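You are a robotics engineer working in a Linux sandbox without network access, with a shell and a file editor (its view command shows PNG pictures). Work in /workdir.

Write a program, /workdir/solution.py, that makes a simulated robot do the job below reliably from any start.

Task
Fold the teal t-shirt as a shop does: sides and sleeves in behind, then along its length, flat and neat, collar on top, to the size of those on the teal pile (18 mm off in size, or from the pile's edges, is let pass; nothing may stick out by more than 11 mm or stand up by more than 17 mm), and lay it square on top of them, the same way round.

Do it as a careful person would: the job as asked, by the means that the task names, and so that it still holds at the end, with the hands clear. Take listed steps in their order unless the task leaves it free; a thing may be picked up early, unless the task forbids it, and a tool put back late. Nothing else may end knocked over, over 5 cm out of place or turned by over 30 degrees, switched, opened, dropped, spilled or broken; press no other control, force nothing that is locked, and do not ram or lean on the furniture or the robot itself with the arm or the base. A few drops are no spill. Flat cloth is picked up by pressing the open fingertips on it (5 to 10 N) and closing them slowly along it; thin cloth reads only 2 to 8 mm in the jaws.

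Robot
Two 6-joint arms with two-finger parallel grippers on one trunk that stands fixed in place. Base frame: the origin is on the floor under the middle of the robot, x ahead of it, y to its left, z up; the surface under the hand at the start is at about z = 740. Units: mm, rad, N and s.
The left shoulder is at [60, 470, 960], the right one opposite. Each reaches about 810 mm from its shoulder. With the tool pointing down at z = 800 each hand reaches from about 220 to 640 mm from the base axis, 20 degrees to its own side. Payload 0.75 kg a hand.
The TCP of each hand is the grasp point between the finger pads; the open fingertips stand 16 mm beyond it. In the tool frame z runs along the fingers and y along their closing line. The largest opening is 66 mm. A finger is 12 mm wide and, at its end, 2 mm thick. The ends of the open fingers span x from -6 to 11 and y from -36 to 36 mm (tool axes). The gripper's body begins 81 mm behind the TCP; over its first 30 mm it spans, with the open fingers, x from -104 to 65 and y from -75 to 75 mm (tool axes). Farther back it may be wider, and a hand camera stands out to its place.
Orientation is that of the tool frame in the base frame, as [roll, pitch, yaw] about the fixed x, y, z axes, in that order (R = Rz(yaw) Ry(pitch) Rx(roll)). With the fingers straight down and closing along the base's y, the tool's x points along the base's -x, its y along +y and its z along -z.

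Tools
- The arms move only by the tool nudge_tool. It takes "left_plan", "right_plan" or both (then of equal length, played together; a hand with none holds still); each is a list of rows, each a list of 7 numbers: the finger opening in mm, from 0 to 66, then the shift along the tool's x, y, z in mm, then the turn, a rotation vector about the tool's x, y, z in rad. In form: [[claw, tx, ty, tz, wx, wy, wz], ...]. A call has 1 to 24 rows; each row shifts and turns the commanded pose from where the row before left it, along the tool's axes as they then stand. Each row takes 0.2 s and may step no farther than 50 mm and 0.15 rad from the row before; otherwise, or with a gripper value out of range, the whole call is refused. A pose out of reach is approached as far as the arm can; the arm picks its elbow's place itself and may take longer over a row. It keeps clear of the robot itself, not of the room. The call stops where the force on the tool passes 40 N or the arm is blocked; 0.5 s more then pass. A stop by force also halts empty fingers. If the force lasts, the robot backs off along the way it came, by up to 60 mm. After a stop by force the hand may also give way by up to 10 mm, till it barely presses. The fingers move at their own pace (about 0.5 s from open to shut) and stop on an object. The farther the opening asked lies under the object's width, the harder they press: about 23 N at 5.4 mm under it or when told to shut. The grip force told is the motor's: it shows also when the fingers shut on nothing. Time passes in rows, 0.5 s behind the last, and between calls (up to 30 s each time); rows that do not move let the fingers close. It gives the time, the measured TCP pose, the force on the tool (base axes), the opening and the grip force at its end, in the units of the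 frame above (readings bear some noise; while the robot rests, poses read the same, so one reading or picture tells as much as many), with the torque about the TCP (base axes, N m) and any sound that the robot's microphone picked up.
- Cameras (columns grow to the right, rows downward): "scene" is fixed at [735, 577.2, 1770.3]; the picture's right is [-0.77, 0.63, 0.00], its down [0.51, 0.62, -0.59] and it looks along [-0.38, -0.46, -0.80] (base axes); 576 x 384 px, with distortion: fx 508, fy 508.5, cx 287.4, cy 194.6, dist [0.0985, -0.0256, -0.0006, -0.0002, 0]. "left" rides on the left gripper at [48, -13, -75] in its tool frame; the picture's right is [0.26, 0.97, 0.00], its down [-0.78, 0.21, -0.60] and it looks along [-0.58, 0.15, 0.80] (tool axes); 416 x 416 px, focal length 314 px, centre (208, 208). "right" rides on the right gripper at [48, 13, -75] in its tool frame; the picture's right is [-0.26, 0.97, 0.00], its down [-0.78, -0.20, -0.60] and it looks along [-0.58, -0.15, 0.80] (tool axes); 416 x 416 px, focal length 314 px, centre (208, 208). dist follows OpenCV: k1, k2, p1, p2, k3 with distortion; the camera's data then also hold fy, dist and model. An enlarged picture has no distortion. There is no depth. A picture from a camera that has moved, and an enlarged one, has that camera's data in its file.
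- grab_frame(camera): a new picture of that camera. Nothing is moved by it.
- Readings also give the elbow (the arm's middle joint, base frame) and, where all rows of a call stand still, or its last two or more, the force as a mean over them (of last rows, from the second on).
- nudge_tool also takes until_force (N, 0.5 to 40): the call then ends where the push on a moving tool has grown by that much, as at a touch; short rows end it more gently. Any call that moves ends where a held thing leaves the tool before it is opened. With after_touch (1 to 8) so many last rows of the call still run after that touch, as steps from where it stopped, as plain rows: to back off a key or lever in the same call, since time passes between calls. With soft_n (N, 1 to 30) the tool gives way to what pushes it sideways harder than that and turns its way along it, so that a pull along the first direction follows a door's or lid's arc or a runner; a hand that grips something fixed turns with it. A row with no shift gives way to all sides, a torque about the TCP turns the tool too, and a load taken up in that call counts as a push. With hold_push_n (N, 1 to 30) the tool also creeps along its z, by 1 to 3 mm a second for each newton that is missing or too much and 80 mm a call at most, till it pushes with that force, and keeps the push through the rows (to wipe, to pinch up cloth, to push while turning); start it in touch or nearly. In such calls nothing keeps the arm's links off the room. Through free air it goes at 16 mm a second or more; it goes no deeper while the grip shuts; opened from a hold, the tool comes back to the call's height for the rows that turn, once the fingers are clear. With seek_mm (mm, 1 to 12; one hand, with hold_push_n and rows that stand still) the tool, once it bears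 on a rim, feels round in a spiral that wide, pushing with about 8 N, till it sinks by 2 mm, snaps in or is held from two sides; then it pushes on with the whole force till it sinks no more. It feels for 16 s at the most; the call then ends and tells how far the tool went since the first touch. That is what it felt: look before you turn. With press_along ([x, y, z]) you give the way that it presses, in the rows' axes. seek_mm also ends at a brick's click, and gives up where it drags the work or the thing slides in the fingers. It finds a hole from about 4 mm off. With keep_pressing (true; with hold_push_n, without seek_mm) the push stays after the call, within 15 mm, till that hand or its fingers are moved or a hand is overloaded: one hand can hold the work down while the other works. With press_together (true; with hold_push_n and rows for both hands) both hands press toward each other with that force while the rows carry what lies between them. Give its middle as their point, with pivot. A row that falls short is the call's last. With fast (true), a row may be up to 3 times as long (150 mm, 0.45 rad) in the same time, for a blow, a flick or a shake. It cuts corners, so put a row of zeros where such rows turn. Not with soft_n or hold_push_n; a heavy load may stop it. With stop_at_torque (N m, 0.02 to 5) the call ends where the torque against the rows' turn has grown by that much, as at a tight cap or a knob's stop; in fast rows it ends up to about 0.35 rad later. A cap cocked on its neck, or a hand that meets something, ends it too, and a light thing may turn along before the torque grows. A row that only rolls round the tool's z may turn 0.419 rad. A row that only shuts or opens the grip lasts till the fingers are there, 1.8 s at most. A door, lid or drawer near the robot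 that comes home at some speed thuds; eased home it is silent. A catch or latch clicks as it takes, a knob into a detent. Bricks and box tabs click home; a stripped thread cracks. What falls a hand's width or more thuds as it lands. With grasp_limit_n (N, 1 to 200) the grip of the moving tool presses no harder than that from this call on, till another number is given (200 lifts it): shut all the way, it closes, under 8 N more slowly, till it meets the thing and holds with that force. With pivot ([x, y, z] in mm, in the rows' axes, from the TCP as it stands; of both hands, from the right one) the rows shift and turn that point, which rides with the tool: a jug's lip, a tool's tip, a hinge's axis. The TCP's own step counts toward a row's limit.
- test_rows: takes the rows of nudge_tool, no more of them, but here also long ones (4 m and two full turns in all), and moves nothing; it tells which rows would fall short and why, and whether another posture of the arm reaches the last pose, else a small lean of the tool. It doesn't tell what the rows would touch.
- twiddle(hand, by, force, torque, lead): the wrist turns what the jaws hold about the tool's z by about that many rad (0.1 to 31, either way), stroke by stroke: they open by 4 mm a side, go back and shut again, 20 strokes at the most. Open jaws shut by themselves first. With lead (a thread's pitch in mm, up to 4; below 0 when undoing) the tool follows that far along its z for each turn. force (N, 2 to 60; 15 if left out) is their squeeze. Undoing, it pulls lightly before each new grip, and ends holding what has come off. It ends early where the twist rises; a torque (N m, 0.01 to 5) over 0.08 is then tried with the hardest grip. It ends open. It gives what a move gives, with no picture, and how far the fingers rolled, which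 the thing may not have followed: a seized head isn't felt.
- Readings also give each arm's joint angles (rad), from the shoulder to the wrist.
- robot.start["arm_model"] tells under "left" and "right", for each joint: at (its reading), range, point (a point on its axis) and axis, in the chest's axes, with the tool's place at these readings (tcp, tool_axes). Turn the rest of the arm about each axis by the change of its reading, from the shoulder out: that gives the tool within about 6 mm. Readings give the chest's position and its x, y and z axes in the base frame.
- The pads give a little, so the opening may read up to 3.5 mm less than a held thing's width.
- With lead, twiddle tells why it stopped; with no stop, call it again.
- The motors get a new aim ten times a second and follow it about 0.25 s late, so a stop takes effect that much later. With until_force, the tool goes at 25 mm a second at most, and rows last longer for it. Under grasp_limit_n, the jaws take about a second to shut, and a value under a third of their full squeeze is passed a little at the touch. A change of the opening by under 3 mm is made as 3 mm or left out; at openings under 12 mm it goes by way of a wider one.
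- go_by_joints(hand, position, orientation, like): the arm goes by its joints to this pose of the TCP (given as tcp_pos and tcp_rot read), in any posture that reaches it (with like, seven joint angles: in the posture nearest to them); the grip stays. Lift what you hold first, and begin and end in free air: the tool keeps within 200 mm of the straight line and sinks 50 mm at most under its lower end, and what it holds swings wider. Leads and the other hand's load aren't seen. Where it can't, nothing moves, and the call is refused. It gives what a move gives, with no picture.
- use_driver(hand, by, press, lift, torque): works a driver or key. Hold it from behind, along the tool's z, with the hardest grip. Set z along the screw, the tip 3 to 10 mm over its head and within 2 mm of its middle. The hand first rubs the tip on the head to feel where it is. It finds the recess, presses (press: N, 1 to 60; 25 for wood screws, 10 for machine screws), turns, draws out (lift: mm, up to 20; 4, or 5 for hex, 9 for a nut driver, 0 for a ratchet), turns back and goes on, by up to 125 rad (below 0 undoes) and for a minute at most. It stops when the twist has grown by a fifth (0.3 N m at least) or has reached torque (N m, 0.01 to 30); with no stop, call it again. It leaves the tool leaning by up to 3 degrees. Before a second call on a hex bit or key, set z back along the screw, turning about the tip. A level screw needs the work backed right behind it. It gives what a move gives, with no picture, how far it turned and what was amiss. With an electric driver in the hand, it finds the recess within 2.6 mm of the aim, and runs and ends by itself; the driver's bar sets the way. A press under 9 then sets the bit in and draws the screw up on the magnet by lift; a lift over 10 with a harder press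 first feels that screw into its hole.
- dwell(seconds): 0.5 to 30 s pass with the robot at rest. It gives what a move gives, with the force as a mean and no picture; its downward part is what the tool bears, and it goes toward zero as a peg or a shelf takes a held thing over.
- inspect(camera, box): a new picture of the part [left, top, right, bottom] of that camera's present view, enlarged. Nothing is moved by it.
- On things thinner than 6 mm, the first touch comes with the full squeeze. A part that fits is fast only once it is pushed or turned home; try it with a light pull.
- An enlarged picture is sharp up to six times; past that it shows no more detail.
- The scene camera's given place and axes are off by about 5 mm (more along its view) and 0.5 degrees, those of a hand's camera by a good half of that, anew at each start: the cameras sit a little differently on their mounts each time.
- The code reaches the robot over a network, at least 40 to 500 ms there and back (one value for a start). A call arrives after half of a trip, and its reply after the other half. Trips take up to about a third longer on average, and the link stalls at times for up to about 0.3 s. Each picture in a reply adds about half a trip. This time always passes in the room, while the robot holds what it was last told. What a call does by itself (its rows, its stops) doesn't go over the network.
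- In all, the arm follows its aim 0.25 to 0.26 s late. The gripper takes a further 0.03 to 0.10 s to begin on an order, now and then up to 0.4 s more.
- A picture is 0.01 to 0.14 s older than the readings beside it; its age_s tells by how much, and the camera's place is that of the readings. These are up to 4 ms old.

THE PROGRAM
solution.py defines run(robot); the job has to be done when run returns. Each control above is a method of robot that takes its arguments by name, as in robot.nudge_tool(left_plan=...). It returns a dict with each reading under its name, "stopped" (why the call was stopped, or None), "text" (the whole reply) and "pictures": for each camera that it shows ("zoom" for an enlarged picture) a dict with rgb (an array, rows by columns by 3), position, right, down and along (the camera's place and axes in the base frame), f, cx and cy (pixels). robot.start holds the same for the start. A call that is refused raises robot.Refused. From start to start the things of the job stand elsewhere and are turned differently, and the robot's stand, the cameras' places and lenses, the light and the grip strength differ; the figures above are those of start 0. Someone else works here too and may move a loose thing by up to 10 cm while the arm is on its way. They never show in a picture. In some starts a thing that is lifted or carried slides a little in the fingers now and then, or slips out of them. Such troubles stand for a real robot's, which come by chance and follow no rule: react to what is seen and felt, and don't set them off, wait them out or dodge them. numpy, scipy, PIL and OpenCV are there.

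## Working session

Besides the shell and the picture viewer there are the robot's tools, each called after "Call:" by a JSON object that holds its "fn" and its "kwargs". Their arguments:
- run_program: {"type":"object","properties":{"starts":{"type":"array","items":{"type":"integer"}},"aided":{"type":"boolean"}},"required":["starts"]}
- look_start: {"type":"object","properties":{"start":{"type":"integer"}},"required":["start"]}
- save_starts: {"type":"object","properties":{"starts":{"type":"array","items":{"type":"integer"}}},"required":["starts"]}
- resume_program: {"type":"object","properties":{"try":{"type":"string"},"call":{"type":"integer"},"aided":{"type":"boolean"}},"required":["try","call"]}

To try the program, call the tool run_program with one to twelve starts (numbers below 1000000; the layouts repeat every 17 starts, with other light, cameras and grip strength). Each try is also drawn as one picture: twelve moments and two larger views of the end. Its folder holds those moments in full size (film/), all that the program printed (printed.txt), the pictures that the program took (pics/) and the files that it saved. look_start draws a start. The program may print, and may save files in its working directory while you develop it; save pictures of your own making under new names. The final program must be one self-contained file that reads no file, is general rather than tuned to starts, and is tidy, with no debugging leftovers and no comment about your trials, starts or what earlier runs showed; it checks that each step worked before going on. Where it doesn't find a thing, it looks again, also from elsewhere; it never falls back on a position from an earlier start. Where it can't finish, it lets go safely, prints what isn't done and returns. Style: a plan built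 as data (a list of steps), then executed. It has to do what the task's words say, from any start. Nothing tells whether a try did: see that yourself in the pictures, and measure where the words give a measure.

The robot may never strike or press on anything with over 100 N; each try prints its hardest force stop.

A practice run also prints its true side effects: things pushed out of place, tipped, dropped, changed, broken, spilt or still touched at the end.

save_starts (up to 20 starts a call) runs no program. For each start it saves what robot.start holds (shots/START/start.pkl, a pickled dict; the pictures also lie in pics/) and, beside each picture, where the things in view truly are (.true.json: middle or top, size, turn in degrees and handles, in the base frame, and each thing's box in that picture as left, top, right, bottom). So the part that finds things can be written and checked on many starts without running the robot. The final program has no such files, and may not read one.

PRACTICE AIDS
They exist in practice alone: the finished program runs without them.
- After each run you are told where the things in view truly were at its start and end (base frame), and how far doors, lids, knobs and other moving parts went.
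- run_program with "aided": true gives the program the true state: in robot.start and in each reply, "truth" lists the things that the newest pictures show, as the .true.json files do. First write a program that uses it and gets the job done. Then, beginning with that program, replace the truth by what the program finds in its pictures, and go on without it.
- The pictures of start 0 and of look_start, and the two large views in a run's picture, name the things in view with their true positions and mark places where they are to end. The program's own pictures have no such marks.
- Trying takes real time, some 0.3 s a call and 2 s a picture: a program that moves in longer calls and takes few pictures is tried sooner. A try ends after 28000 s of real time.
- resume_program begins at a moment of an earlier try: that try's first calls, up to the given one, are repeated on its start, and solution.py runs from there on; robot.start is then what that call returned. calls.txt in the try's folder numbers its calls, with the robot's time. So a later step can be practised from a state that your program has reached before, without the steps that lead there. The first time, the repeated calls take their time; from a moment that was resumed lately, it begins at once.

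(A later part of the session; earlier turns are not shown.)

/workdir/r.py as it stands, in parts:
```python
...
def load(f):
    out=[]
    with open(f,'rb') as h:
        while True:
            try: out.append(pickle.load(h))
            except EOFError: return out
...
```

View /tmp/a.png

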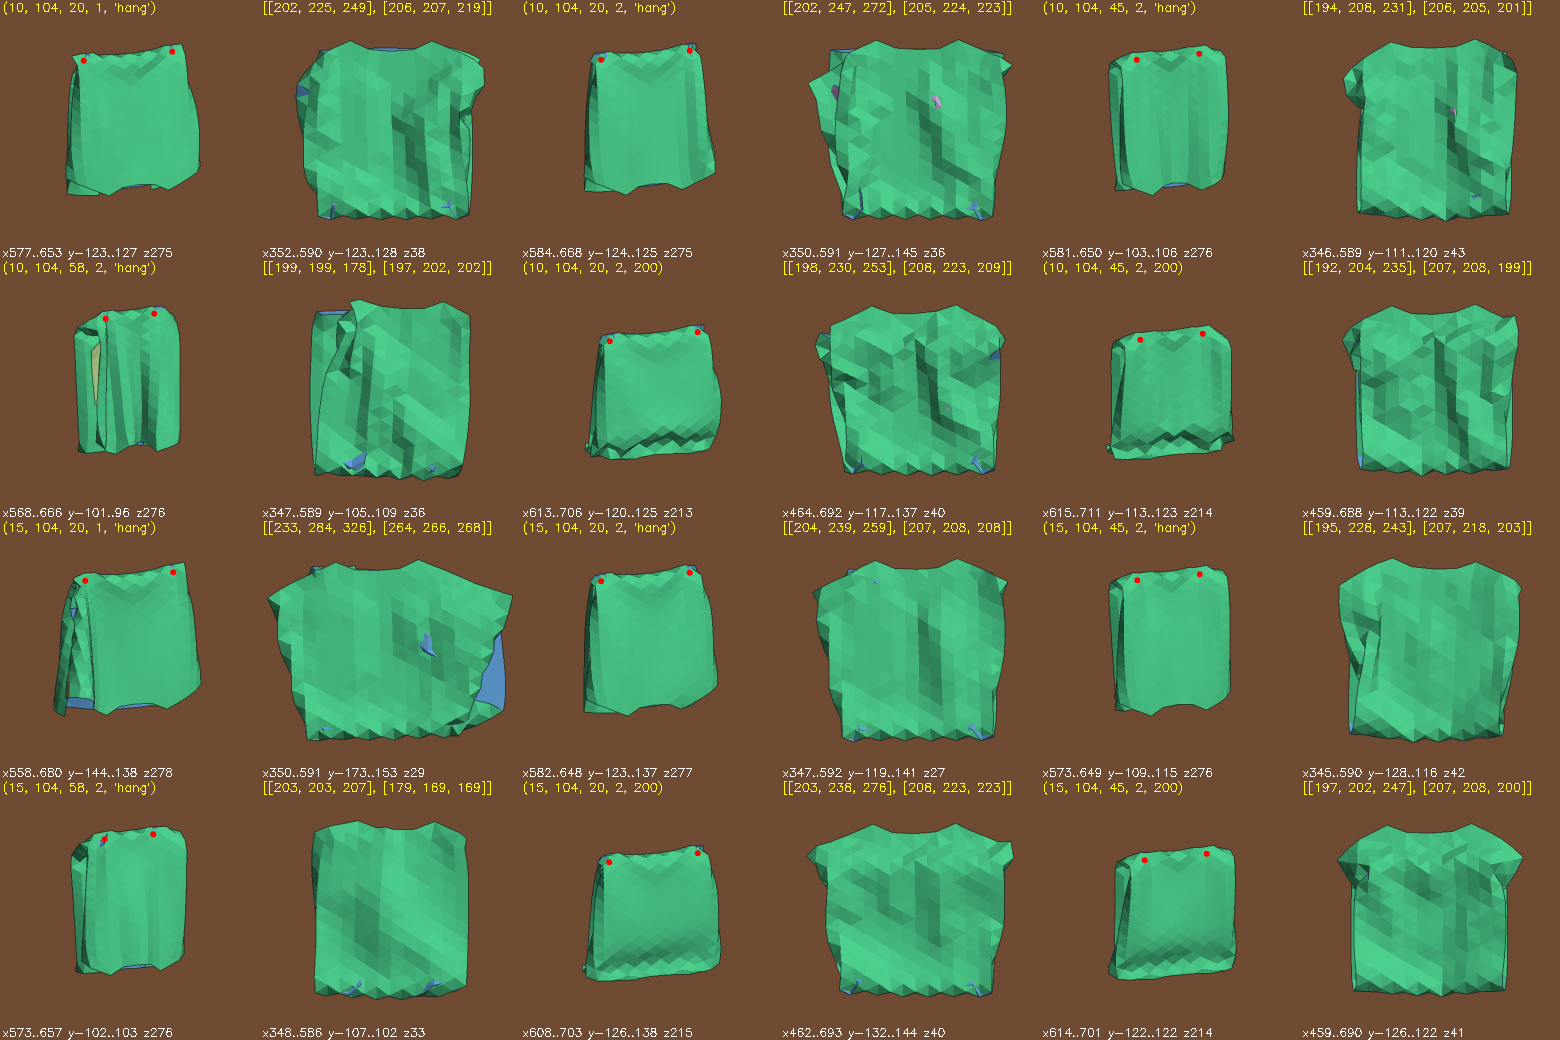

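```bash
cd /workdir; for s in 1 5 9 11 4 6 16; do echo == $s; grep layout runs/014_start$s/log.txt | cut -c1-260; cat runs/014_start$s/printed.txt | head -3; awk '/^FRAME/{f=1} f' runs/014_start$s/log.txt | grep -E "^ t|TEXT|EMPTY|RECLOSE|TAKE|LINE" | sed -e 's/ F \[[^]]*\]//g' | awk '/gap [0-9]\.|TEXT|EMPTY|RECL|TAKE/' | cut -c1-210 | head -14; done
```

```text
== 1
layout 1 {'y0': 0, 'sleeves': 450, 'hw': 32.0, 'hd': 17, 'hemlow': -3, 'W': 216, 'sw': 30.0, 'end': 11, 'X': 295, 'Y': 105, 'low': 9, 'rel': ((0.0, 36), (0.35, 36), (0.35, 14)), 'chest': 240, 'lw': 34.0, 'inset': 16, 'peel': 0, 'pile': True, 'px': 390, 'py': -
trouble a hand fell short of its aim
TAKE left [247. -99.] [1. 0.] 0
 t 179.4   | l [ 253. -100.  759.] [ 0.12 -0.01  0.01] err [18. -4.  8.] gap 3.1
TAKE right [672. -97.] [1. 0.] 0.25
 t 191.6   | r [666. -95. 755.] [0.84 0.23 0.25] err [16.  8.  3.] gap 2.5
 t 197.4   | l [ 686.  316. 1117.] [ 0.66 -0.18 -1.58] err [12. -4. -8.] gap 2.5 | r [ 684. -113. 1109.] [ 0.9   0.53 -1.33] err [ 11.   2. -11.] gap 2.5
 t 202.1   | l [373. 318. 787.] [-0.01 -0.01 -1.58] err [13. -0. -4.] gap 2.5 | r [ 372. -100.  773.] [-0.01 -0.41 -1.34] err [ 12.   2. -17.] gap 2.5
 t 203.6   | l [329. 316. 766.] [ 0.01 -0.02 -1.58] err [19. -2.  1.] gap 2.5 | r [ 331. -100.  758.] [ 0.01 -0.4  -1.34] err [21.  2. -5.] gap 2.5
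 t 204.7   | l [311. 316. 766.] [ 0.01 -0.02 -1.58] err [19. -4.  1.] gap 2.5 | r [ 307. -101.  759.] [ 0.   -0.41 -1.34] err [ 17.   3. -10.] gap 2.5
TAKE left [499. 333.] [0.01 1.  ] 0
TAKE right [ 493. -104.] [0.01 1.  ] 0
 t 235.3   | l [502. 332. 762.] [ 0.02 -0.02 -1.59] err [16. -3.  5.] gap 3.7 | r [ 497. -104.  755.] [0.01 0.01 1.56] err [18.  5. -3.] gap 3.4
 t 238.4   | l [357. 335. 915.] [-0.01 -0.01 -1.59] err [11.  0.  1.] gap 3.4 | r [351. -99. 907.] [-0.01 -0.01  1.56] err [11.  4. -7.] gap 3.4
 t 241.7   | l [489. 328. 776.] [-0.36 -0.01 -1.6 ] err [-7. -4. 12.] gap 3.4 | r [ 472. -100.  782.] [-0.33  0.02  1.56] err [-17.   7.  17.] gap 3.4
 t 242.8   | l [497. 331. 766.] [-0.36 -0.01 -1.6 ] err [-6. -6. 14.] gap 3.7 | r [ 488. -107.  761.] [-0.28  0.06  1.56] err [-18.   6.  13.] gap 3.4
== 5
layout 5 {'y0': -25, 'sleeves': 450, 'hw': 32.0, 'hd': 17, 'hemlow': 6, 'W': 216, 'sw': 30.0, 'end': 18, 'X': 295, 'Y': 50, 'low': 14, 'rel': ((0.35, 14), (0.35, 36), (0.35, 36)), 'chest': 240, 'lw': 34.0, 'inset': 16, 'peel': 0, 'pile': False, 'px': 390, 'py'
trouble stopped in row 1 (right hand): the held thing left the tool; the commanded pose is now the measured one
TAKE left [ 258. -100.] [ 1.   -0.01] 0
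 t 160.2   | l [ 255. -105.  762.] [ 0.22 -0.03 -0.01] err [-1. -9. 11.] gap 4.3
TAKE right [ 667. -103.] [ 1.   -0.01] 0.25
 t 171.7   | r [662. -99. 756.] [0.75 0.19 0.24] err [3. 7. 3.] gap 2.2
 t 177.1   | l [ 670.  257. 1120.] [ 0.72 -0.26 -1.6 ] err [-5. -5. -4.] gap 3.1 | r [ 670. -159. 1119.] [ 0.84  0.43 -1.34] err [-3.  5. -2.] gap 1.7
 t 178.0   | l [ 670.  258. 1120.] [ 0.72 -0.26 -1.6 ] err [-5. -5. -4.] gap 3.1 | r [ 670. -159. 1119.] [ 0.84  0.42 -1.34] err [-3.  5. -3.] gap 1.7
 t 182.4   | l [358. 255. 793.] [ 0.36 -0.01 -1.6 ] err [ 4. -4.  3.] gap 3.1 | r [ 356. -153.  781.] [ 0.35 -0.41 -1.35] err [ 1. -0. -7.] gap 1.7
 t 183.6   | l [309. 254. 771.] [ 0.36 -0.01 -1.6 ] err [ 4. -5.  2.] gap 3.4 | r [ 307. -152.  760.] [ 0.35 -0.42 -1.35] err [ 2.  0. -8.] gap 0.0
 t 185.1 stopped in row 1 (right hand): the held thing left the tool; the commanded pose is now the measured one  | l [303. 258. 768.] [ 0.35 -0.01 -1.6 ] err [ 3. -6.  1.] gap 3.6 | r [ 304. -152.  765.] [ 0.3
== 9
layout 9 {'y0': 0, 'sleeves': 450, 'hw': 32.0, 'hd': 17, 'hemlow': -3, 'W': 216, 'sw': 38.0, 'end': 11, 'X': 295, 'Y': 125, 'low': 14, 'rel': ((0.0, 0), (0.0, 36), (0.35, 14)), 'chest': 240, 'lw': 46.0, 'inset': 16, 'peel': 0, 'pile': True, 'px': 390, 'py': -3
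numpy/_core/fromnumeric.py:3860: RuntimeWarning: Mean of empty slice.
  return _methods._mean(a, axis=axis, dtype=dtype,
numpy/_core/_methods.py:144: RuntimeWarning: invalid value encountered in scalar divide
TAKE left [251. -97.] [ 1. -0.] 0
TAKE right [672. -98.] [ 1. -0.] 0.25
 t 180.6   | r [666. -92. 756.] [0.85 0.25 0.22] err [18. 10. 11.] gap 4.2
 t 186.3   | l [ 691.  346. 1120.] [ 0.68 -0.16 -1.57] err [12.  7. -4.] gap 0.0 | r [ 693. -105. 1106.] [ 0.94  0.6  -1.38] err [ 17. -11. -14.] gap 3.5
 t 187.3   | l [ 691.  346. 1120.] [ 0.68 -0.16 -1.57] err [12.  7. -4.] gap 0.0 | r [ 693. -105. 1106.] [ 0.94  0.6  -1.38] err [ 17. -11. -14.] gap 3.5
 t 191.8   | l [379. 338. 787.] [-0.01 -0.01 -1.58] err [15.  2. -4.] gap 0.0 | r [380. -80. 775.] [-0.01 -0.38 -1.36] err [ 16.   0. -15.] gap 3.5
 t 193.7   | l [328. 340. 768.] [-0.   -0.02 -1.58] err [14.  3. -2.] gap 0.0 | r [332. -78. 760.] [-0.   -0.37 -1.37] err [18.  2. -9.] gap 2.0
 t 194.8   | l [314. 334. 772.] [-0.01 -0.02 -1.58] err [14.  1. -0.] gap 0.0 | r [310. -79. 765.] [-0.01 -0.38 -1.37] err [ 14.   3. -13.] gap 2.0
TAKE left [623. -38.] [0.38 0.92] -1.2
== 11
layout 11 {'y0': 25, 'sleeves': 450, 'hw': 32.0, 'hd': 17, 'hemlow': 6, 'W': 216, 'sw': 38.0, 'end': 11, 'X': 295, 'Y': 50, 'low': 9, 'rel': ((0.35, 14), (0.0, 0), (0.0, 36)), 'chest': 240, 'lw': 34.0, 'inset': 16, 'peel': 150, 'pile': False, 'px': 390, 'py': 
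trouble out of reach
TAKE left [247. -99.] [1.   0.02] 0
TAKE right [674. -92.] [1.   0.02] 0.5
 t 164.7   | r [670. -90. 760.] [0.71 0.42 0.51] err [1. 8. 3.] gap 2.0
 t 170.1   | l [ 677.  270. 1124.] [ 0.72 -0.24 -1.59] err [-1.  0.  1.] gap 0.0 | r [ 673. -171. 1110.] [ 0.83  0.42 -1.1 ] err [ -4.   1. -11.] gap 2.0
 t 170.9   | l [ 677.  270. 1124.] [ 0.73 -0.24 -1.59] err [-1.  0.  1.] gap 0.0 | r [ 673. -171. 1110.] [ 0.83  0.42 -1.1 ] err [ -4.   1. -11.] gap 2.0
 t 174.9   | l [364. 262. 798.] [ 0.36 -0.01 -1.59] err [ 5. -5.  8.] gap 0.0 | r [ 359. -158.  784.] [ 0.35 -0.39 -1.11] err [ 1.  3. -5.] gap 2.0
 t 176.2   | l [313. 262. 773.] [ 0.36 -0.01 -1.59] err [ 5. -5.  9.] gap 0.0 | r [ 313. -156.  763.] [ 0.36 -0.38 -1.11] err [ 5.  5. -0.] gap 2.0
 t 176.9   | l [309. 267. 763.] [ 0.36 -0.01 -1.59] err [ 6. -4.  8.] gap 0.0 | r [ 309. -159.  762.] [ 0.37 -0.38 -1.11] err [ 5.  7. -1.] gap 2.0
TAKE left [637. -93.] [0.4  0.92] -1.2
== 4
layout 4 {'y0': 0, 'sleeves': 450, 'hw': 32.0, 'hd': 17, 'hemlow': -3, 'W': 216, 'sw': 30.0, 'end': 18, 'X': 295, 'Y': 125, 'low': 9, 'rel': ((0.0, 0), (0.35, 14), (0.0, 36)), 'chest': 240, 'lw': 46.0, 'inset': 28, 'peel': 150, 'pile': True, 'px': 390, 'py': -
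trouble a hand fell short of its aim
TAKE left [262. -96.] [ 1.   -0.01] 0
 t 169.3   | l [267. -99. 766.] [ 0.17 -0.03 -0.01] err [15. -5. 15.] gap 2.3
TAKE right [667. -98.] [ 1.   -0.01] 0.25
 t 181.1   | r [664. -97. 758.] [0.75 0.19 0.24] err [15.  2.  5.] gap 3.0
 t 186.7   | l [ 681.  330. 1122.] [ 0.67 -0.16 -1.58] err [ 6. -2. -2.] gap 2.3 | r [ 679.  -86. 1108.] [ 0.93  0.59 -1.34] err [  6.   1. -11.] gap 2.5
 t 187.7   | l [ 681.  330. 1122.] [ 0.67 -0.16 -1.58] err [ 6. -2. -2.] gap 2.3 | r [ 679.  -86. 1108.] [ 0.93  0.59 -1.34] err [  7.   1. -11.] gap 2.5
 t 192.4   | l [369. 328. 789.] [-0.01 -0.01 -1.59] err [ 9. -1. -2.] gap 2.3 | r [369. -75. 774.] [-0.01 -0.42 -1.33] err [  9.  -2. -16.] gap 2.6
 t 194.1   | l [320. 327. 764.] [-0.   -0.01 -1.6 ] err [10. -3. -0.] gap 2.3 | r [330. -75. 760.] [ 0.01 -0.4  -1.35] err [20. -1. -3.] gap 2.8
 t 195.0   | l [310. 329. 765.] [ 0.   -0.01 -1.6 ] err [10. -3. -1.] gap 2.3 | r [308. -73. 761.] [ 0.01 -0.41 -1.34] err [18. -1. -7.] gap 2.8
TAKE left [515. 338.] [0.01 1.  ] 0
TAKE right [510. -77.] [0.01 1.  ] 0
 t 223.7   | l [516. 336. 761.] [ 0.01 -0.02 -1.58] err [12. -4.  6.] gap 2.3 | r [515. -79. 758.] [0.02 0.06 1.56] err [16. -1.  0.] gap 4.2
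 t 226.7   | l [367. 338. 914.] [-0.   -0.01 -1.58] err [ 8. -1. -0.] gap 2.2 | r [367. -78. 906.] [-0.01 -0.02  1.56] err [ 9. -1. -8.] gap 4.0
 t 230.0   | l [515. 331. 767.] [-0.35 -0.   -1.58] err [ 5. -6.  3.] gap 2.2 | r [513. -79. 770.] [-0.15  0.17  1.56] err [7. 3. 5.] gap 4.0
== 6
layout 6 {'y0': -25, 'sleeves': 450, 'hw': 32.0, 'hd': 17, 'hemlow': -3, 'W': 216, 'sw': 30.0, 'end': 18, 'X': 295, 'Y': 105, 'low': 14, 'rel': ((0.0, 36), (0.0, 0), (0.35, 36)), 'chest': 240, 'lw': 34.0, 'inset': 16, 'peel': 150, 'pile': True, 'px': 390, 'py'
trouble a hand fell short of its aim
TAKE left [252. -95.] [ 1.   -0.01] 0
 t 172.8   | l [261. -95. 761.] [ 0.06 -0.02 -0.  ] err [24. -5. 11.] gap 3.5
TAKE right [ 667. -100.] [ 1.   -0.01] 0.25
 t 184.4   | r [664. -97. 759.] [0.75 0.19 0.24] err [19.  1.  7.] gap 2.9
 t 190.0   | l [ 686.  312. 1120.] [ 0.69 -0.19 -1.57] err [12. -4. -4.] gap 1.9 | r [ 685. -111. 1110.] [ 0.89  0.53 -1.33] err [ 12.  -1. -10.] gap 2.6
 t 191.0   | l [ 686.  312. 1119.] [ 0.69 -0.19 -1.57] err [12. -4. -4.] gap 1.9 | r [ 685. -111. 1110.] [ 0.9   0.53 -1.33] err [ 12.  -1. -10.] gap 2.6
 t 195.3   | l [372. 307. 787.] [-0.01 -0.01 -1.57] err [12. -6. -4.] gap 1.9 | r [ 374. -101.  775.] [-0.   -0.42 -1.33] err [ 14.  -4. -14.] gap 2.4
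 t 196.7   | l [325. 308. 767.] [-0.01 -0.01 -1.58] err [15. -5. -3.] gap 1.9 | r [ 330. -101.  761.] [ 0.   -0.41 -1.34] err [19. -4. -8.] gap 2.3
 t 197.6   | l [310. 312. 769.] [-0.01 -0.01 -1.58] err [15. -6. -3.] gap 1.9 | r [306. -96. 764.] [-0.   -0.42 -1.33] err [ 15.  -4. -13.] gap 2.3
TAKE left [516. 314.] [-0.  1.] 0
TAKE right [517. -89.] [-0.  1.] 0
 t 229.2   | l [520. 310. 760.] [ 0.01 -0.02 -1.57] err [18. -8.  2.] gap 2.8 | r [521. -91. 758.] [0.02 0.06 1.56] err [19. -2.  6.] gap 2.9
 t 232.1   | l [375. 309. 913.] [-0.01 -0.01 -1.57] err [13. -2. -1.] gap 2.6 | r [376. -93. 906.] [-0.01 -0.01  1.57] err [12. -2. -8.] gap 2.9
 t 235.0   | l [515. 303. 771.] [-0.01 -0.01 -1.57] err [ 7. -8.  1.] gap 2.6 | r [517. -89. 770.] [-0.   -0.01  1.57] err [7. 2. 0.] gap 2.9
== 16
layout 16 {'y0': 0, 'sleeves': 450, 'hw': 32.0, 'hd': 17, 'hemlow': -3, 'W': 216, 'sw': 38.0, 'end': 18, 'X': 295, 'Y': 125, 'low': 9, 'rel': ((0.0, 0), (0.35, 36), (0.35, 36)), 'chest': 240, 'lw': 46.0, 'inset': 16, 'peel': 150, 'pile': True, 'px': 390, 'py':
trouble stopped in row 4 (left hand): the arm was blocked (arm near the robot's body); the commanded pose is now the measured one
TAKE left [258. -91.] [ 1.   -0.01] 0
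 t 177.1   | l [268. -91. 759.] [ 0.07 -0.01  0.01] err [28. -3.  8.] gap 4.4
TAKE right [669. -95.] [ 1.   -0.01] 0.25
 t 189.1   | r [664. -88. 760.] [0.85 0.22 0.23] err [18.  8.  7.] gap 3.4
 t 194.8   | l [ 687.  330. 1126.] [ 0.7  -0.17 -1.57] err [ 9. -3.  2.] gap 4.2 | r [ 689.  -86. 1105.] [ 0.95  0.6  -1.36] err [ 13.   1. -13.] gap 2.8
 t 195.7   | l [ 688.  330. 1126.] [ 0.7  -0.17 -1.57] err [ 9. -3.  1.] gap 4.2 | r [ 689.  -86. 1106.] [ 0.95  0.6  -1.35] err [ 13.   1. -13.] gap 2.8
 t 200.1   | l [377. 329. 789.] [-0.01 -0.   -1.58] err [13. -1. -2.] gap 4.0 | r [379. -72. 772.] [-0.01 -0.41 -1.35] err [ 14.   1. -18.] gap 2.8
 t 201.6   | l [329. 327. 767.] [-0.   -0.01 -1.57] err [14. -3.  1.] gap 4.0 | r [339. -71. 760.] [ 0.01 -0.4  -1.37] err [25.  2. -4.] gap 2.8
 t 202.6   | l [314. 330. 765.] [ 0.   -0.01 -1.57] err [14. -4.  1.] gap 4.0 | r [314. -73. 759.] [ 0.01 -0.4  -1.36] err [20.  3. -8.] gap 2.8
TAKE left [527. 358.] [0.03 1.  ] 0
TAKE right [513. -69.] [0.03 1.  ] 0
 t 235.7   | l [529. 356. 763.] [ 0.02 -0.01 -1.6 ] err [17. -4. 10.] gap 5.0 | r [515. -68. 759.] [0.01 0.11 1.53] err [16.  4.  5.] gap 4.2
 t 238.7   | l [383. 359. 915.] [-0.01 -0.01 -1.59] err [14. -3.  1.] gap 3.6 | r [364. -62. 903.] [-0.02 -0.01  1.52] err [  9.   1. -11.] gap 4.0
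 t 241.9   | l [527. 351. 768.] [-0.35  0.   -1.59] err [ 7. -6.  4.] gap 3.6 | r [494. -67. 767.] [-0.19  0.17  1.52] err [-7.  3.  3.] gap 4.0
```

```bash
cd /workdir; for s in 0 1 4 6 7 8 15 3; do echo == $s; grep -E -B1 -A1 "TEXT" runs/017_start$s/log.txt | grep -vE "TEXT|view" | cut -c1-250 | head -5; grep -E "PUSH|^PILE|MERGED" runs/017_start$s/log.txt | cut -c1-150; done
```

```text
== 0
 t 239.7 stopped in row 5 (right hand): the held thing left the tool; the commanded pose is now the measured one  | l [301.  50. 762.] [-0.06 -0.82 -1.66] err [-0. -4.  6.] F [-0.1, 1.0, 2.8] gap 11.2 | r [288. -76. 761.] [-0.17  0.82  1.79] err [-4.
   RECLOSE
--
 t 355.6 stopped in row 13 (left hand): the force on the tool passed its limit at 40 N (the readings are from after the stop); the commanded pose is now the measured one SHORT | l [286. -56. 761.] [ 0.2  -0.39 -1.1 ] err [ 2. -0. -6.] F [1.3, -3.2, 2
PILE [ 519. -534.] [ 0.99 -0.14] 233.9109344482422 208.455078125
PILE [ 523. -534.] -0.165 234.43296813964844 210.10189819335938
PUSH [ 5.2322e+02 -5.3370e+02 -1.7000e-01] [322.     4.63   0.  ] 381 cost 30 right [1] [-70.] [ 360.  -300.     0.5]
PILE [ 371. -297.] 0.494 233.79896545410156 210.3648681640625
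PUSH [ 370.86 -297.31    0.49] [322.     4.63   0.  ] 193 cost 9 right [1] [22.] [322.     4.63  -0.  ]
PILE [317.  -4.] 0.043 234.73475646972656 207.97743225097656
PUSH [ 3.1679e+02 -4.2300e+00  4.0000e-02] [322.     4.63   0.  ] 8 cost 9 right [1] [35.] [3.18e+02 4.63e+00 2.00e-02]
PUSH [ 3.1679e+02 -4.2300e+00  4.0000e-02] [ 5.2322e+02 -5.3370e+02 -1.7000e-01] 569 cost 24 left [3] [-22.] [ 384.  -200.     0.6]
== 1
 t 297.3 stopped in row 21 (right hand): the force on the tool passed its limit at 40 N (the readings are from after the stop); the commanded pose is now the measured one SHORT | r [ 345. -276.  772.] [-0.01  0.21 -1.47] err [ 7. -5.  7.] F [1.3, 0.7
PILE [ 451. -518.] [0.85 0.52] 234.4218292236328 219.04624938964844
PILE [ 455. -521.] 0.519 232.44107055664062 208.62640380859375
PUSH [ 4.5457e+02 -5.2125e+02  5.2000e-01] [322.   -22.84   0.  ] 330 cost 5 right [1] [8.] [322.   -22.84   0.  ]
== 4
 t 282.6 stopped in row 17 (right hand): the force on the tool passed its limit at 40 N (the readings are from after the stop); the commanded pose is now the measured one SHORT | r [ 331. -446.  772.] [-0.01  0.2  -1.42] err [5. 8. 4.] F [-1.6, 0.1, 
PILE [ 380. -665.] [0.92 0.39] 240.26370239257812 213.5772705078125
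PILE [ 377. -668.] 0.366 234.0999755859375 209.8594512939453
PUSH [ 3.7668e+02 -6.6806e+02  3.7000e-01] [322.     2.86   0.  ] 408 cost 19 right [1] [15.] [322.     2.86  -0.  ]
== 6
 t 133.9 stopped in row 4 (right hand): the force on the tool passed its limit at 40 N (the readings are from after the stop) (hand on the other arm); the commanded pose is now the measured one  | l [327.  46. 761.] [ 0.    0.02 -1.61] err [25. 18.  
   RECLOSE
PILE [ 524. -635.] [0.88 0.47] 233.5279998779297 215.3767547607422
PILE [ 526. -637.] 0.472 233.26280212402344 209.87965393066406
PUSH [ 5.2577e+02 -6.3710e+02  4.7000e-01] [322.    29.01   0.  ] 451 cost 57 right [1] [43.] [ 468.  -360.     0.9]
PILE [ 442. -395.] 1.018 231.91749572753906 213.70040893554688
PUSH [ 441.51 -395.46    1.02] [322.    29.01   0.  ] 296 cost 19 right [1] [37.] [ 324. -120.   -0.]
PILE [ 310. -121.] 0.065 234.58859252929688 209.98867797851562
PUSH [ 3.1029e+02 -1.2085e+02  7.0000e-02] [322.    29.01   0.  ] 91 cost 2 right [1] [15.] [322.    29.01  -0.  ]
PILE [319.  24.] 0.068 232.50564575195312 209.19613647460938
== 7
 t 159.6 stopped in row 5 (right hand): the force on the tool passed its limit at 40 N (the readings are from after the stop); the commanded pose is now the measured one  | l [348. 121. 758.] [ 0.02 -0.02  0.02] err [-7. -5.  6.] F [0.2, -0.5, 2.5] g
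   RECLOSE
PILE [ 393. -411.] [ 0.97 -0.23] 240.26927185058594 216.6736602783203
PILE [ 391. -415.] -0.245 236.7147674560547 208.09556579589844
PUSH [ 3.9135e+02 -4.1459e+02 -2.4000e-01] [322.    -2.25   0.  ] 258 cost 21 right [1] [-34.] [ 384.  -280.     0.5]
PILE [ 374. -286.] 0.51 235.3866729736328 212.9982452392578
PUSH [ 374.37 -286.03    0.51] [322.    -2.25   0.  ] 184 cost 4 right [1] [21.] [322.    -2.25   0.  ]
PILE [320.  -9.] 0.024 237.44155883789062 211.83941650390625
PUSH [ 3.202e+02 -9.210e+00  2.000e-02] [322.    -2.25   0.  ] 5 cost 5 right [1] [56.] [322.    -2.25  -0.  ]
PUSH [ 3.202e+02 -9.210e+00  2.000e-02] [ 3.9135e+02 -4.1459e+02 -2.4000e-01] 413 cost 19 left [3] [-13.] [ 3.6e+02 -2.2e+02  3.0e-01]
PILE [ 345. -222.] 0.297 259.69232177734375 257.96514892578125
PUSH [ 3.4468e+02 -2.2202e+02  3.0000e-01] [ 3.9135e+02 -4.1459e+02 -2.4000e-01] 209 cost 3 right [3] [-2.] [ 3.9135e+02 -4.1459e+02 -2.4000e-01]
PILE [ 380. -420.] -0.229 270.0137023925781 252.67935180664062
PUSH [ 3.8040e+02 -4.1973e+02 -2.3000e-01] [ 3.9135e+02 -4.1459e+02 -2.4000e-01] 12 cost 14 right [1] [12.] [ 3.96e+02 -3.80e+02 -2.00e-01]
== 8
 t 346.1 stopped in row 4 (right hand): the force on the tool passed its limit at 40 N (the readings are from after the stop); the commanded pose is now the measured one  | l [467.  86. 780.] [ 0.07 -0.57 -1.46] err [ 4. -4. 35.] F [-1.9, 3.2, 5.9] g
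   RECLOSE
PILE [ 481. -499.] [ 0.89 -0.45] 235.23434448242188 213.76809692382812
PILE [ 480. -499.] -0.411 233.35787963867188 210.4169921875
PUSH [ 4.7955e+02 -4.9950e+02 -4.1000e-01] [322.    20.85   0.  ] 352 cost 43 right [1] [-70.] [ 372.  -280.     0.7]
PILE [ 413. -277.] 0.519 258.9844970703125 255.26344299316406
PUSH [ 412.72 -277.02    0.52] [322.    20.85   0.  ] 206 cost 16 right [1] [9.] [322.    20.85   0.  ]
PILE [319.  34.] 0.0 256.0 242.0
PUSH [319.  34.   0.] [322.    20.85   0.  ] 8 cost 5 left [3] [-24.] [322.    20.85  -0.  ]
== 15
 t 270.4  SHORT | l [ 339. -237.  833.] [ 0.29 -0.91  0.93] err [ 7.  3. -8.] F [-2.5, 7.2, 0.9] gap 2.1 | r [ 494. -368.  831.] [-0.24 -0.04  0.9 ] err [  1.   1. -11.] F [4.1, 1.9, -0.9] gap 3.9
 t 271.3  SHORT | l [ 337. -237.  833.] [ 0.28 -0.9   0.93] err [ 5.  6. -8.] F [-2.5, 6.7, 0.8] gap 2.1 | r [ 494. -372.  831.] [-0.24 -0.04  0.9 ] err [  2.   0. -11.] F [3.7, 1.4, -1.2] gap 3.9
 t 272.2  SHORT | l [ 337. -236.  831.] [ 0.28 -0.89  0.93] err [ 6. 11. -9.] F [-3.1, 6.7, 1.2] gap 2.1 | r [ 493. -375.  830.] [-0.24 -0.05  0.9 ] err [  2.   1. -12.] F [3.4, 2.6, -1.8] gap 3.9
SOFT a hand fell short of its aim
PILE [ 527. -693.] [ 0.93 -0.36] 235.44979858398438 212.46424865722656
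PILE [ 531. -697.] -0.392 232.02981567382812 210.2493896484375
PUSH [ 5.3073e+02 -6.9708e+02 -3.9000e-01] [322.     1.79   0.  ] 470 cost 26 right [1] [-24.] [ 444.  -340.     0.9]
PILE [ 487. -376.] 0.733 315.7513427734375 241.57058715820312
MERGED
== 3
PILE [ 408. -641.] [ 0.91 -0.42] 232.67037963867188 211.0094757080078
PILE [ 409. -643.] -0.451 232.20657348632812 208.0479278564453
PUSH [ 4.0927e+02 -6.4277e+02 -4.5000e-01] [322.   -30.31   0.  ] 380 cost 25 right [1] [-48.] [ 3.36e+02 -3.00e+02  3.00e-01]
PILE [ 367. -308.] 0.25 231.65647888183594 216.15565490722656
PUSH [ 3.6736e+02 -3.0795e+02  2.5000e-01] [322.   -30.31   0.  ] 174 cost 7 right [1] [3.] [322.   -30.31  -0.  ]
PILE [333. -38.] 0.0 245.99996948242188 211.99996948242188
PUSH [333. -38.   0.] [322.   -30.31   0.  ] 12 cost 14 right [1] [-12.] [ 3.300e+02 -2.631e+01 -3.000e-02]
PUSH [333. -38.   0.] [ 4.0927e+02 -6.4277e+02 -4.5000e-01] 612 cost 25 left [3] [-11.] [ 360.  -220.     0.4]
PILE [ 337. -207.] 0.341 286.1332092285156 253.05703735351562
MERGED
```

```bash
cd /workdir; for s in 1 4 0; do echo == $s; grep -B5 -A2 "passed its limit at 40" runs/017_start$s/log.txt | cut -c1-560 | tail -9; done; for s in 9 11; do echo == $s; grep -A8 "^TAKE left \[2[45].\. -9" runs/014_start$s/log.txt | cut -c1-220|head -5; done; ls runs/017_start1 | head -40
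```

```text
== 1
  view 37 right
PILE [ 455. -521.] 0.519 232.44107055664062 208.62640380859375
PUSH [ 4.5457e+02 -5.2125e+02  5.2000e-01] [322.   -22.84   0.  ] 330 cost 5 right [1] [8.] [322.   -22.84   0.  ]
 t 291.0   | r [ 523. -651.  779.] [-0.1   0.2  -1.06] err [2. 1. 1.] F [-0.6, 0.9, 0.8] gap 65.4 | l [ 361.  336. 1061.] [ 0.35 -0.17 -0.43] err [1. 6. 0.] F [1.2, -1.2, 0.5] gap 66.0
 t 292.2   | r [ 521. -651.  766.] [-0.09  0.2  -1.06] err [3. 2. 1.] F [1.6, -0.5, 1.3] gap 65.4
 t 297.3 stopped in row 21 (right hand): the force on the tool passed its limit at 40 N (the readings are from after the stop); the commanded pose is now the measured one SHORT | r [ 345. -276.  772.] [-0.01  0.21 -1.47] err [ 7. -5.  7.] F [1.3, 0.7, -0.6] gap 65.4
   TEXT time_s: 297.3 / left_tcp_pos: [363.5, 339.7, 1060.0] / left_tcp_rot: [3.125, 0.398, 2.706] / left_ft_force: [-0.1, 0.2, 0.2] / left_wrist_torque: [0.0, 0.08, 0.03] / left_finger_gap: 66.0 / left_gripper_force: 0.0 / left_joint angles: [0.41, -0.349, 0.0, 1.979, -0.007, 1.114, -0.021] / left_elbow: [17.0, 489.1, 1262.0] / right_tcp_pos: [347.4, -273.0, 773.0] / right_tcp_rot: [3.117, -0.194, 1.688] / right_ft_force: [1.3, 0.7, -0.6] / right_
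== 4
  SLAB {'centre': [383.0, -658.0, 750.0], 'size': [215.0, 244.0, 21.0], 'yaw': -71.0, 'tilt': 0, 'foot_top_z': [738.0, 762.0]}
PILE [ 377. -668.] 0.366 234.0999755859375 209.8594512939453
PUSH [ 3.7668e+02 -6.6806e+02  3.7000e-01] [322.     2.86   0.  ] 408 cost 19 right [1] [15.] [322.     2.86  -0.  ]
 t 277.6   | r [ 416. -805.  776.] [-0.07  0.21 -1.21] err [ 1.  5. -1.] F [0.0, 0.3, 1.5] gap 65.6 | l [ 359.  331. 1059.] [ 0.36 -0.18 -0.43] err [-1.  1. -1.] F [1.0, 0.0, -0.2] gap 65.8
 t 278.6   | r [ 415. -803.  763.] [-0.08  0.22 -1.21] err [ 1. 12. -5.] F [-3.1, 2.3, 1.0] gap 65.6
 t 282.6 stopped in row 17 (right hand): the force on the tool passed its limit at 40 N (the readings are from after the stop); the commanded pose is now the measured one SHORT | r [ 331. -446.  772.] [-0.01  0.2  -1.42] err [5. 8. 4.] F [-1.6, 0.1, 1.1] gap 65.6
   TEXT time_s: 282.6 / left_tcp_pos: [356.4, 324.7, 1060.1] / left_tcp_rot: [-3.07, 0.393, 2.74] / left_ft_force: [0.2, 0.3, 0.3] / left_wrist_torque: [-0.02, 0.05, -0.01] / left_finger_gap: 65.8 / left_gripper_force: 0.1 / left_joint angles: [0.415, -0.347, 0.0, 1.979, 0.075, 1.119, -0.021] / left_elbow: [18.0, 488.9, 1261.8] / right_tcp_pos: [329.6, -445.0, 773.3] / right_tcp_rot: [3.131, -0.216, 1.747] / right_ft_force: [-1.6, 0.1, 1.1] / right
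== 0
  SLAB {'centre': [316.0, 0.0, 771.0], 'size': [215.0, 244.0, 21.0], 'yaw': -90.0, 'tilt': 0, 'foot_top_z': [761.0, 781.0]}
  SLAB {'centre': [338.0, -4.0, 750.0], 'size': [215.0, 244.0, 21.0], 'yaw': -88.0, 'tilt': 0, 'foot_top_z': [738.0, 762.0]}
PUSH [ 3.1679e+02 -4.2300e+00  4.0000e-02] [ 5.2322e+02 -5.3370e+02 -1.7000e-01] 569 cost 24 left [3] [-22.] [ 384.  -200.     0.6]
 t 351.6   | l [294. 143. 775.] [ 0.03 -0.46 -1.52] err [ 5. -1. -1.] F [0.9, -0.2, 0.8] gap 66.0 | r [ 361. -329. 1053.] [0.36 0.18 0.44] err [ 1.  0. -7.] F [1.5, 1.5, 0.6] gap 36.4
 t 352.4   | l [288. 143. 767.] [ 0.03 -0.47 -1.52] err [ 5. -3. -0.] F [-0.4, -0.6, 1.5] gap 66.0
 t 355.6 stopped in row 13 (left hand): the force on the tool passed its limit at 40 N (the readings are from after the stop); the commanded pose is now the measured one SHORT | l [286. -56. 761.] [ 0.2  -0.39 -1.1 ] err [ 2. -0. -6.] F [1.3, -3.2, 2.3] gap 65.8
   TEXT time_s: 355.6 / left_tcp_pos: [298.2, -54.7, 765.0] / left_tcp_rot: [-3.039, 0.461, 2.22] / left_ft_force: [1.3, -3.2, 2.3] / left_wrist_torque: [-0.03, 0.14, -0.01] / left_finger_gap: 65.8 / left_gripper_force: 0.1 / left_joint angles: [1.143, 0.777, 0.0, 1.477, 0.009, 0.417, 0.19] / left_elbow: [165.1, 240.0, 1131.9] / right_tcp_pos: [368.9, -324.5, 1055.4] / right_tcp_rot: [3.107, 0.442, -2.74] / right_ft_force: [-0.1, 0.6, 0.3] / right_
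== 9
TAKE left [251. -97.] [ 1. -0.] 0
 t 167.1   | l [263. -97. 785.] [ 0.11 -0.01 -0.01] err [13.  0. 13.] F [0.3, -1.0, 1.1] gap 38.1
 t 168.5   | l [257. -96. 758.] [ 0.11 -0.01  0.01] err [21.  1. 12.] F [0.4, -0.8, 7.6] gap 38.3
   pinch miss [ 7.52  0.9   1.59  0.01 -0.01  0.01]
TAKE right [672. -98.] [ 1. -0.] 0.25
== 11
TAKE left [247. -99.] [1.   0.02] 0
 t 156.2   | l [248. -99. 778.] [0.1  0.   0.02] err [3. 0. 6.] F [-1.0, 2.6, 0.4] gap 38.0
 t 157.2   | l [ 248. -101.  760.] [ 0.1  -0.    0.02] err [ 5. -2.  7.] F [0.2, 0.3, 5.4] gap 38.0
   pinch miss [ 2.72 -2.25  3.58  0.   -0.01 -0.  ]
TAKE right [674. -92.] [1.   0.02] 0.5
calls.txt
f0.png
f0z.png
f1.png
film
film.png
g0.png
g0z.png
k0.png
k1.png
log.txt
m0.png
m1.png
m2.png
m4.png
m5.png
p0.png
pics
printed.txt
solution.py
states.pkl
views.pkl
```

```bash
cd /workdir; grep -n "168\.\|167\." runs/014_start9/calls.txt | cut -c1-700 | head -5; tail -3 runs/017_start1/calls.txt | cut -c1-600; cat runs/017_start1/printed.txt | head; grep -h "TEXT" runs/017_start1/log.txt | tail -1 | cut -c380-900; ls runs/017_start1/film; python3 - <<E
import pickle
s=pickle.load(open('/workdir/shots/0/start.pkl','rb'))
print(s['arm_model']['left']); print(s.keys())
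E
```

```text
71:71 167.1 s nudge_tool
72:72 168.5 s nudge_tool
125 291.0 s nudge_tool
126 292.2 s nudge_tool
127 297.3 s nudge_tool
trouble stopped in row 21 (right hand): the force on the tool passed its limit at 40 N (the readings are from after the stop); the commanded pose is now the measured one
p_rot: [3.117, -0.194, 1.688] / right_ft_force: [1.3, 0.7, -0.6] / right_
00_0s.png
01_24s.png
02_47s.png
03_66s.png
04_88s.png
05_110s.png
06_130s.png
07_161s.png
08_187s.png
09_225s.png
10_257s.png
11_298s.png
{'at': [0.42778, 0.02845, 0.0, 1.65248, -0.00087, 1.48213, 0.42464], 'range': [[-3.05433, 3.05433], [-1.81514, 1.22173], [0.0, 0.0], [0.03491, 3.10669], [-3.05433, 3.05433], [-1.8326, 2.19911], [-3.05433, 3.05433]], 'point': [[60.0, 470.0, -48.0], [60.0, 470.0, 0.0], [60.0, 470.0, 0.0], [121.9, 441.8, 298.2], [302.8, 359.3, 276.2], [393.2, 318.0, 265.2], [391.2, 319.1, 160.5]], 'axis': [[0.0, 0.0, -1.0], [0.4149, 0.9099, 0.0], [0.0, 0.0, 0.0], [0.4149, 0.9099, 0.0], [-0.9044, 0.4124, 0.1099], [0.415, 0.9098, 0.0009], [0.0192, -0.0097, 0.9998]], 'slides': [False, False, False, False, False, False, False], 'tcp': [389.5, 320.0, 65.5], 'tool_axes': [[-0.9998, 0.0025, 0.0184], [0.0026, 1.0, 0.0096], [-0.0184, 0.0097, -0.9998]]}
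dict_keys(['stopped', 'text', 'time_s', 'left_tcp_pos', 'left_tcp_rot', 'left_ft_force', 'left_wrist_torque', 'left_finger_gap', 'left_gripper_force', 'left_joint angles', 'left_elbow', 'right_tcp_pos', 'right_tcp_rot', 'right_ft_force', 'right_wrist_torque', 'right_finger_gap', 'right_gripper_force', 'right_joint angles', 'right_elbow', 'chest position', 'chest axes', 'pictures', 'arm_model'])
```

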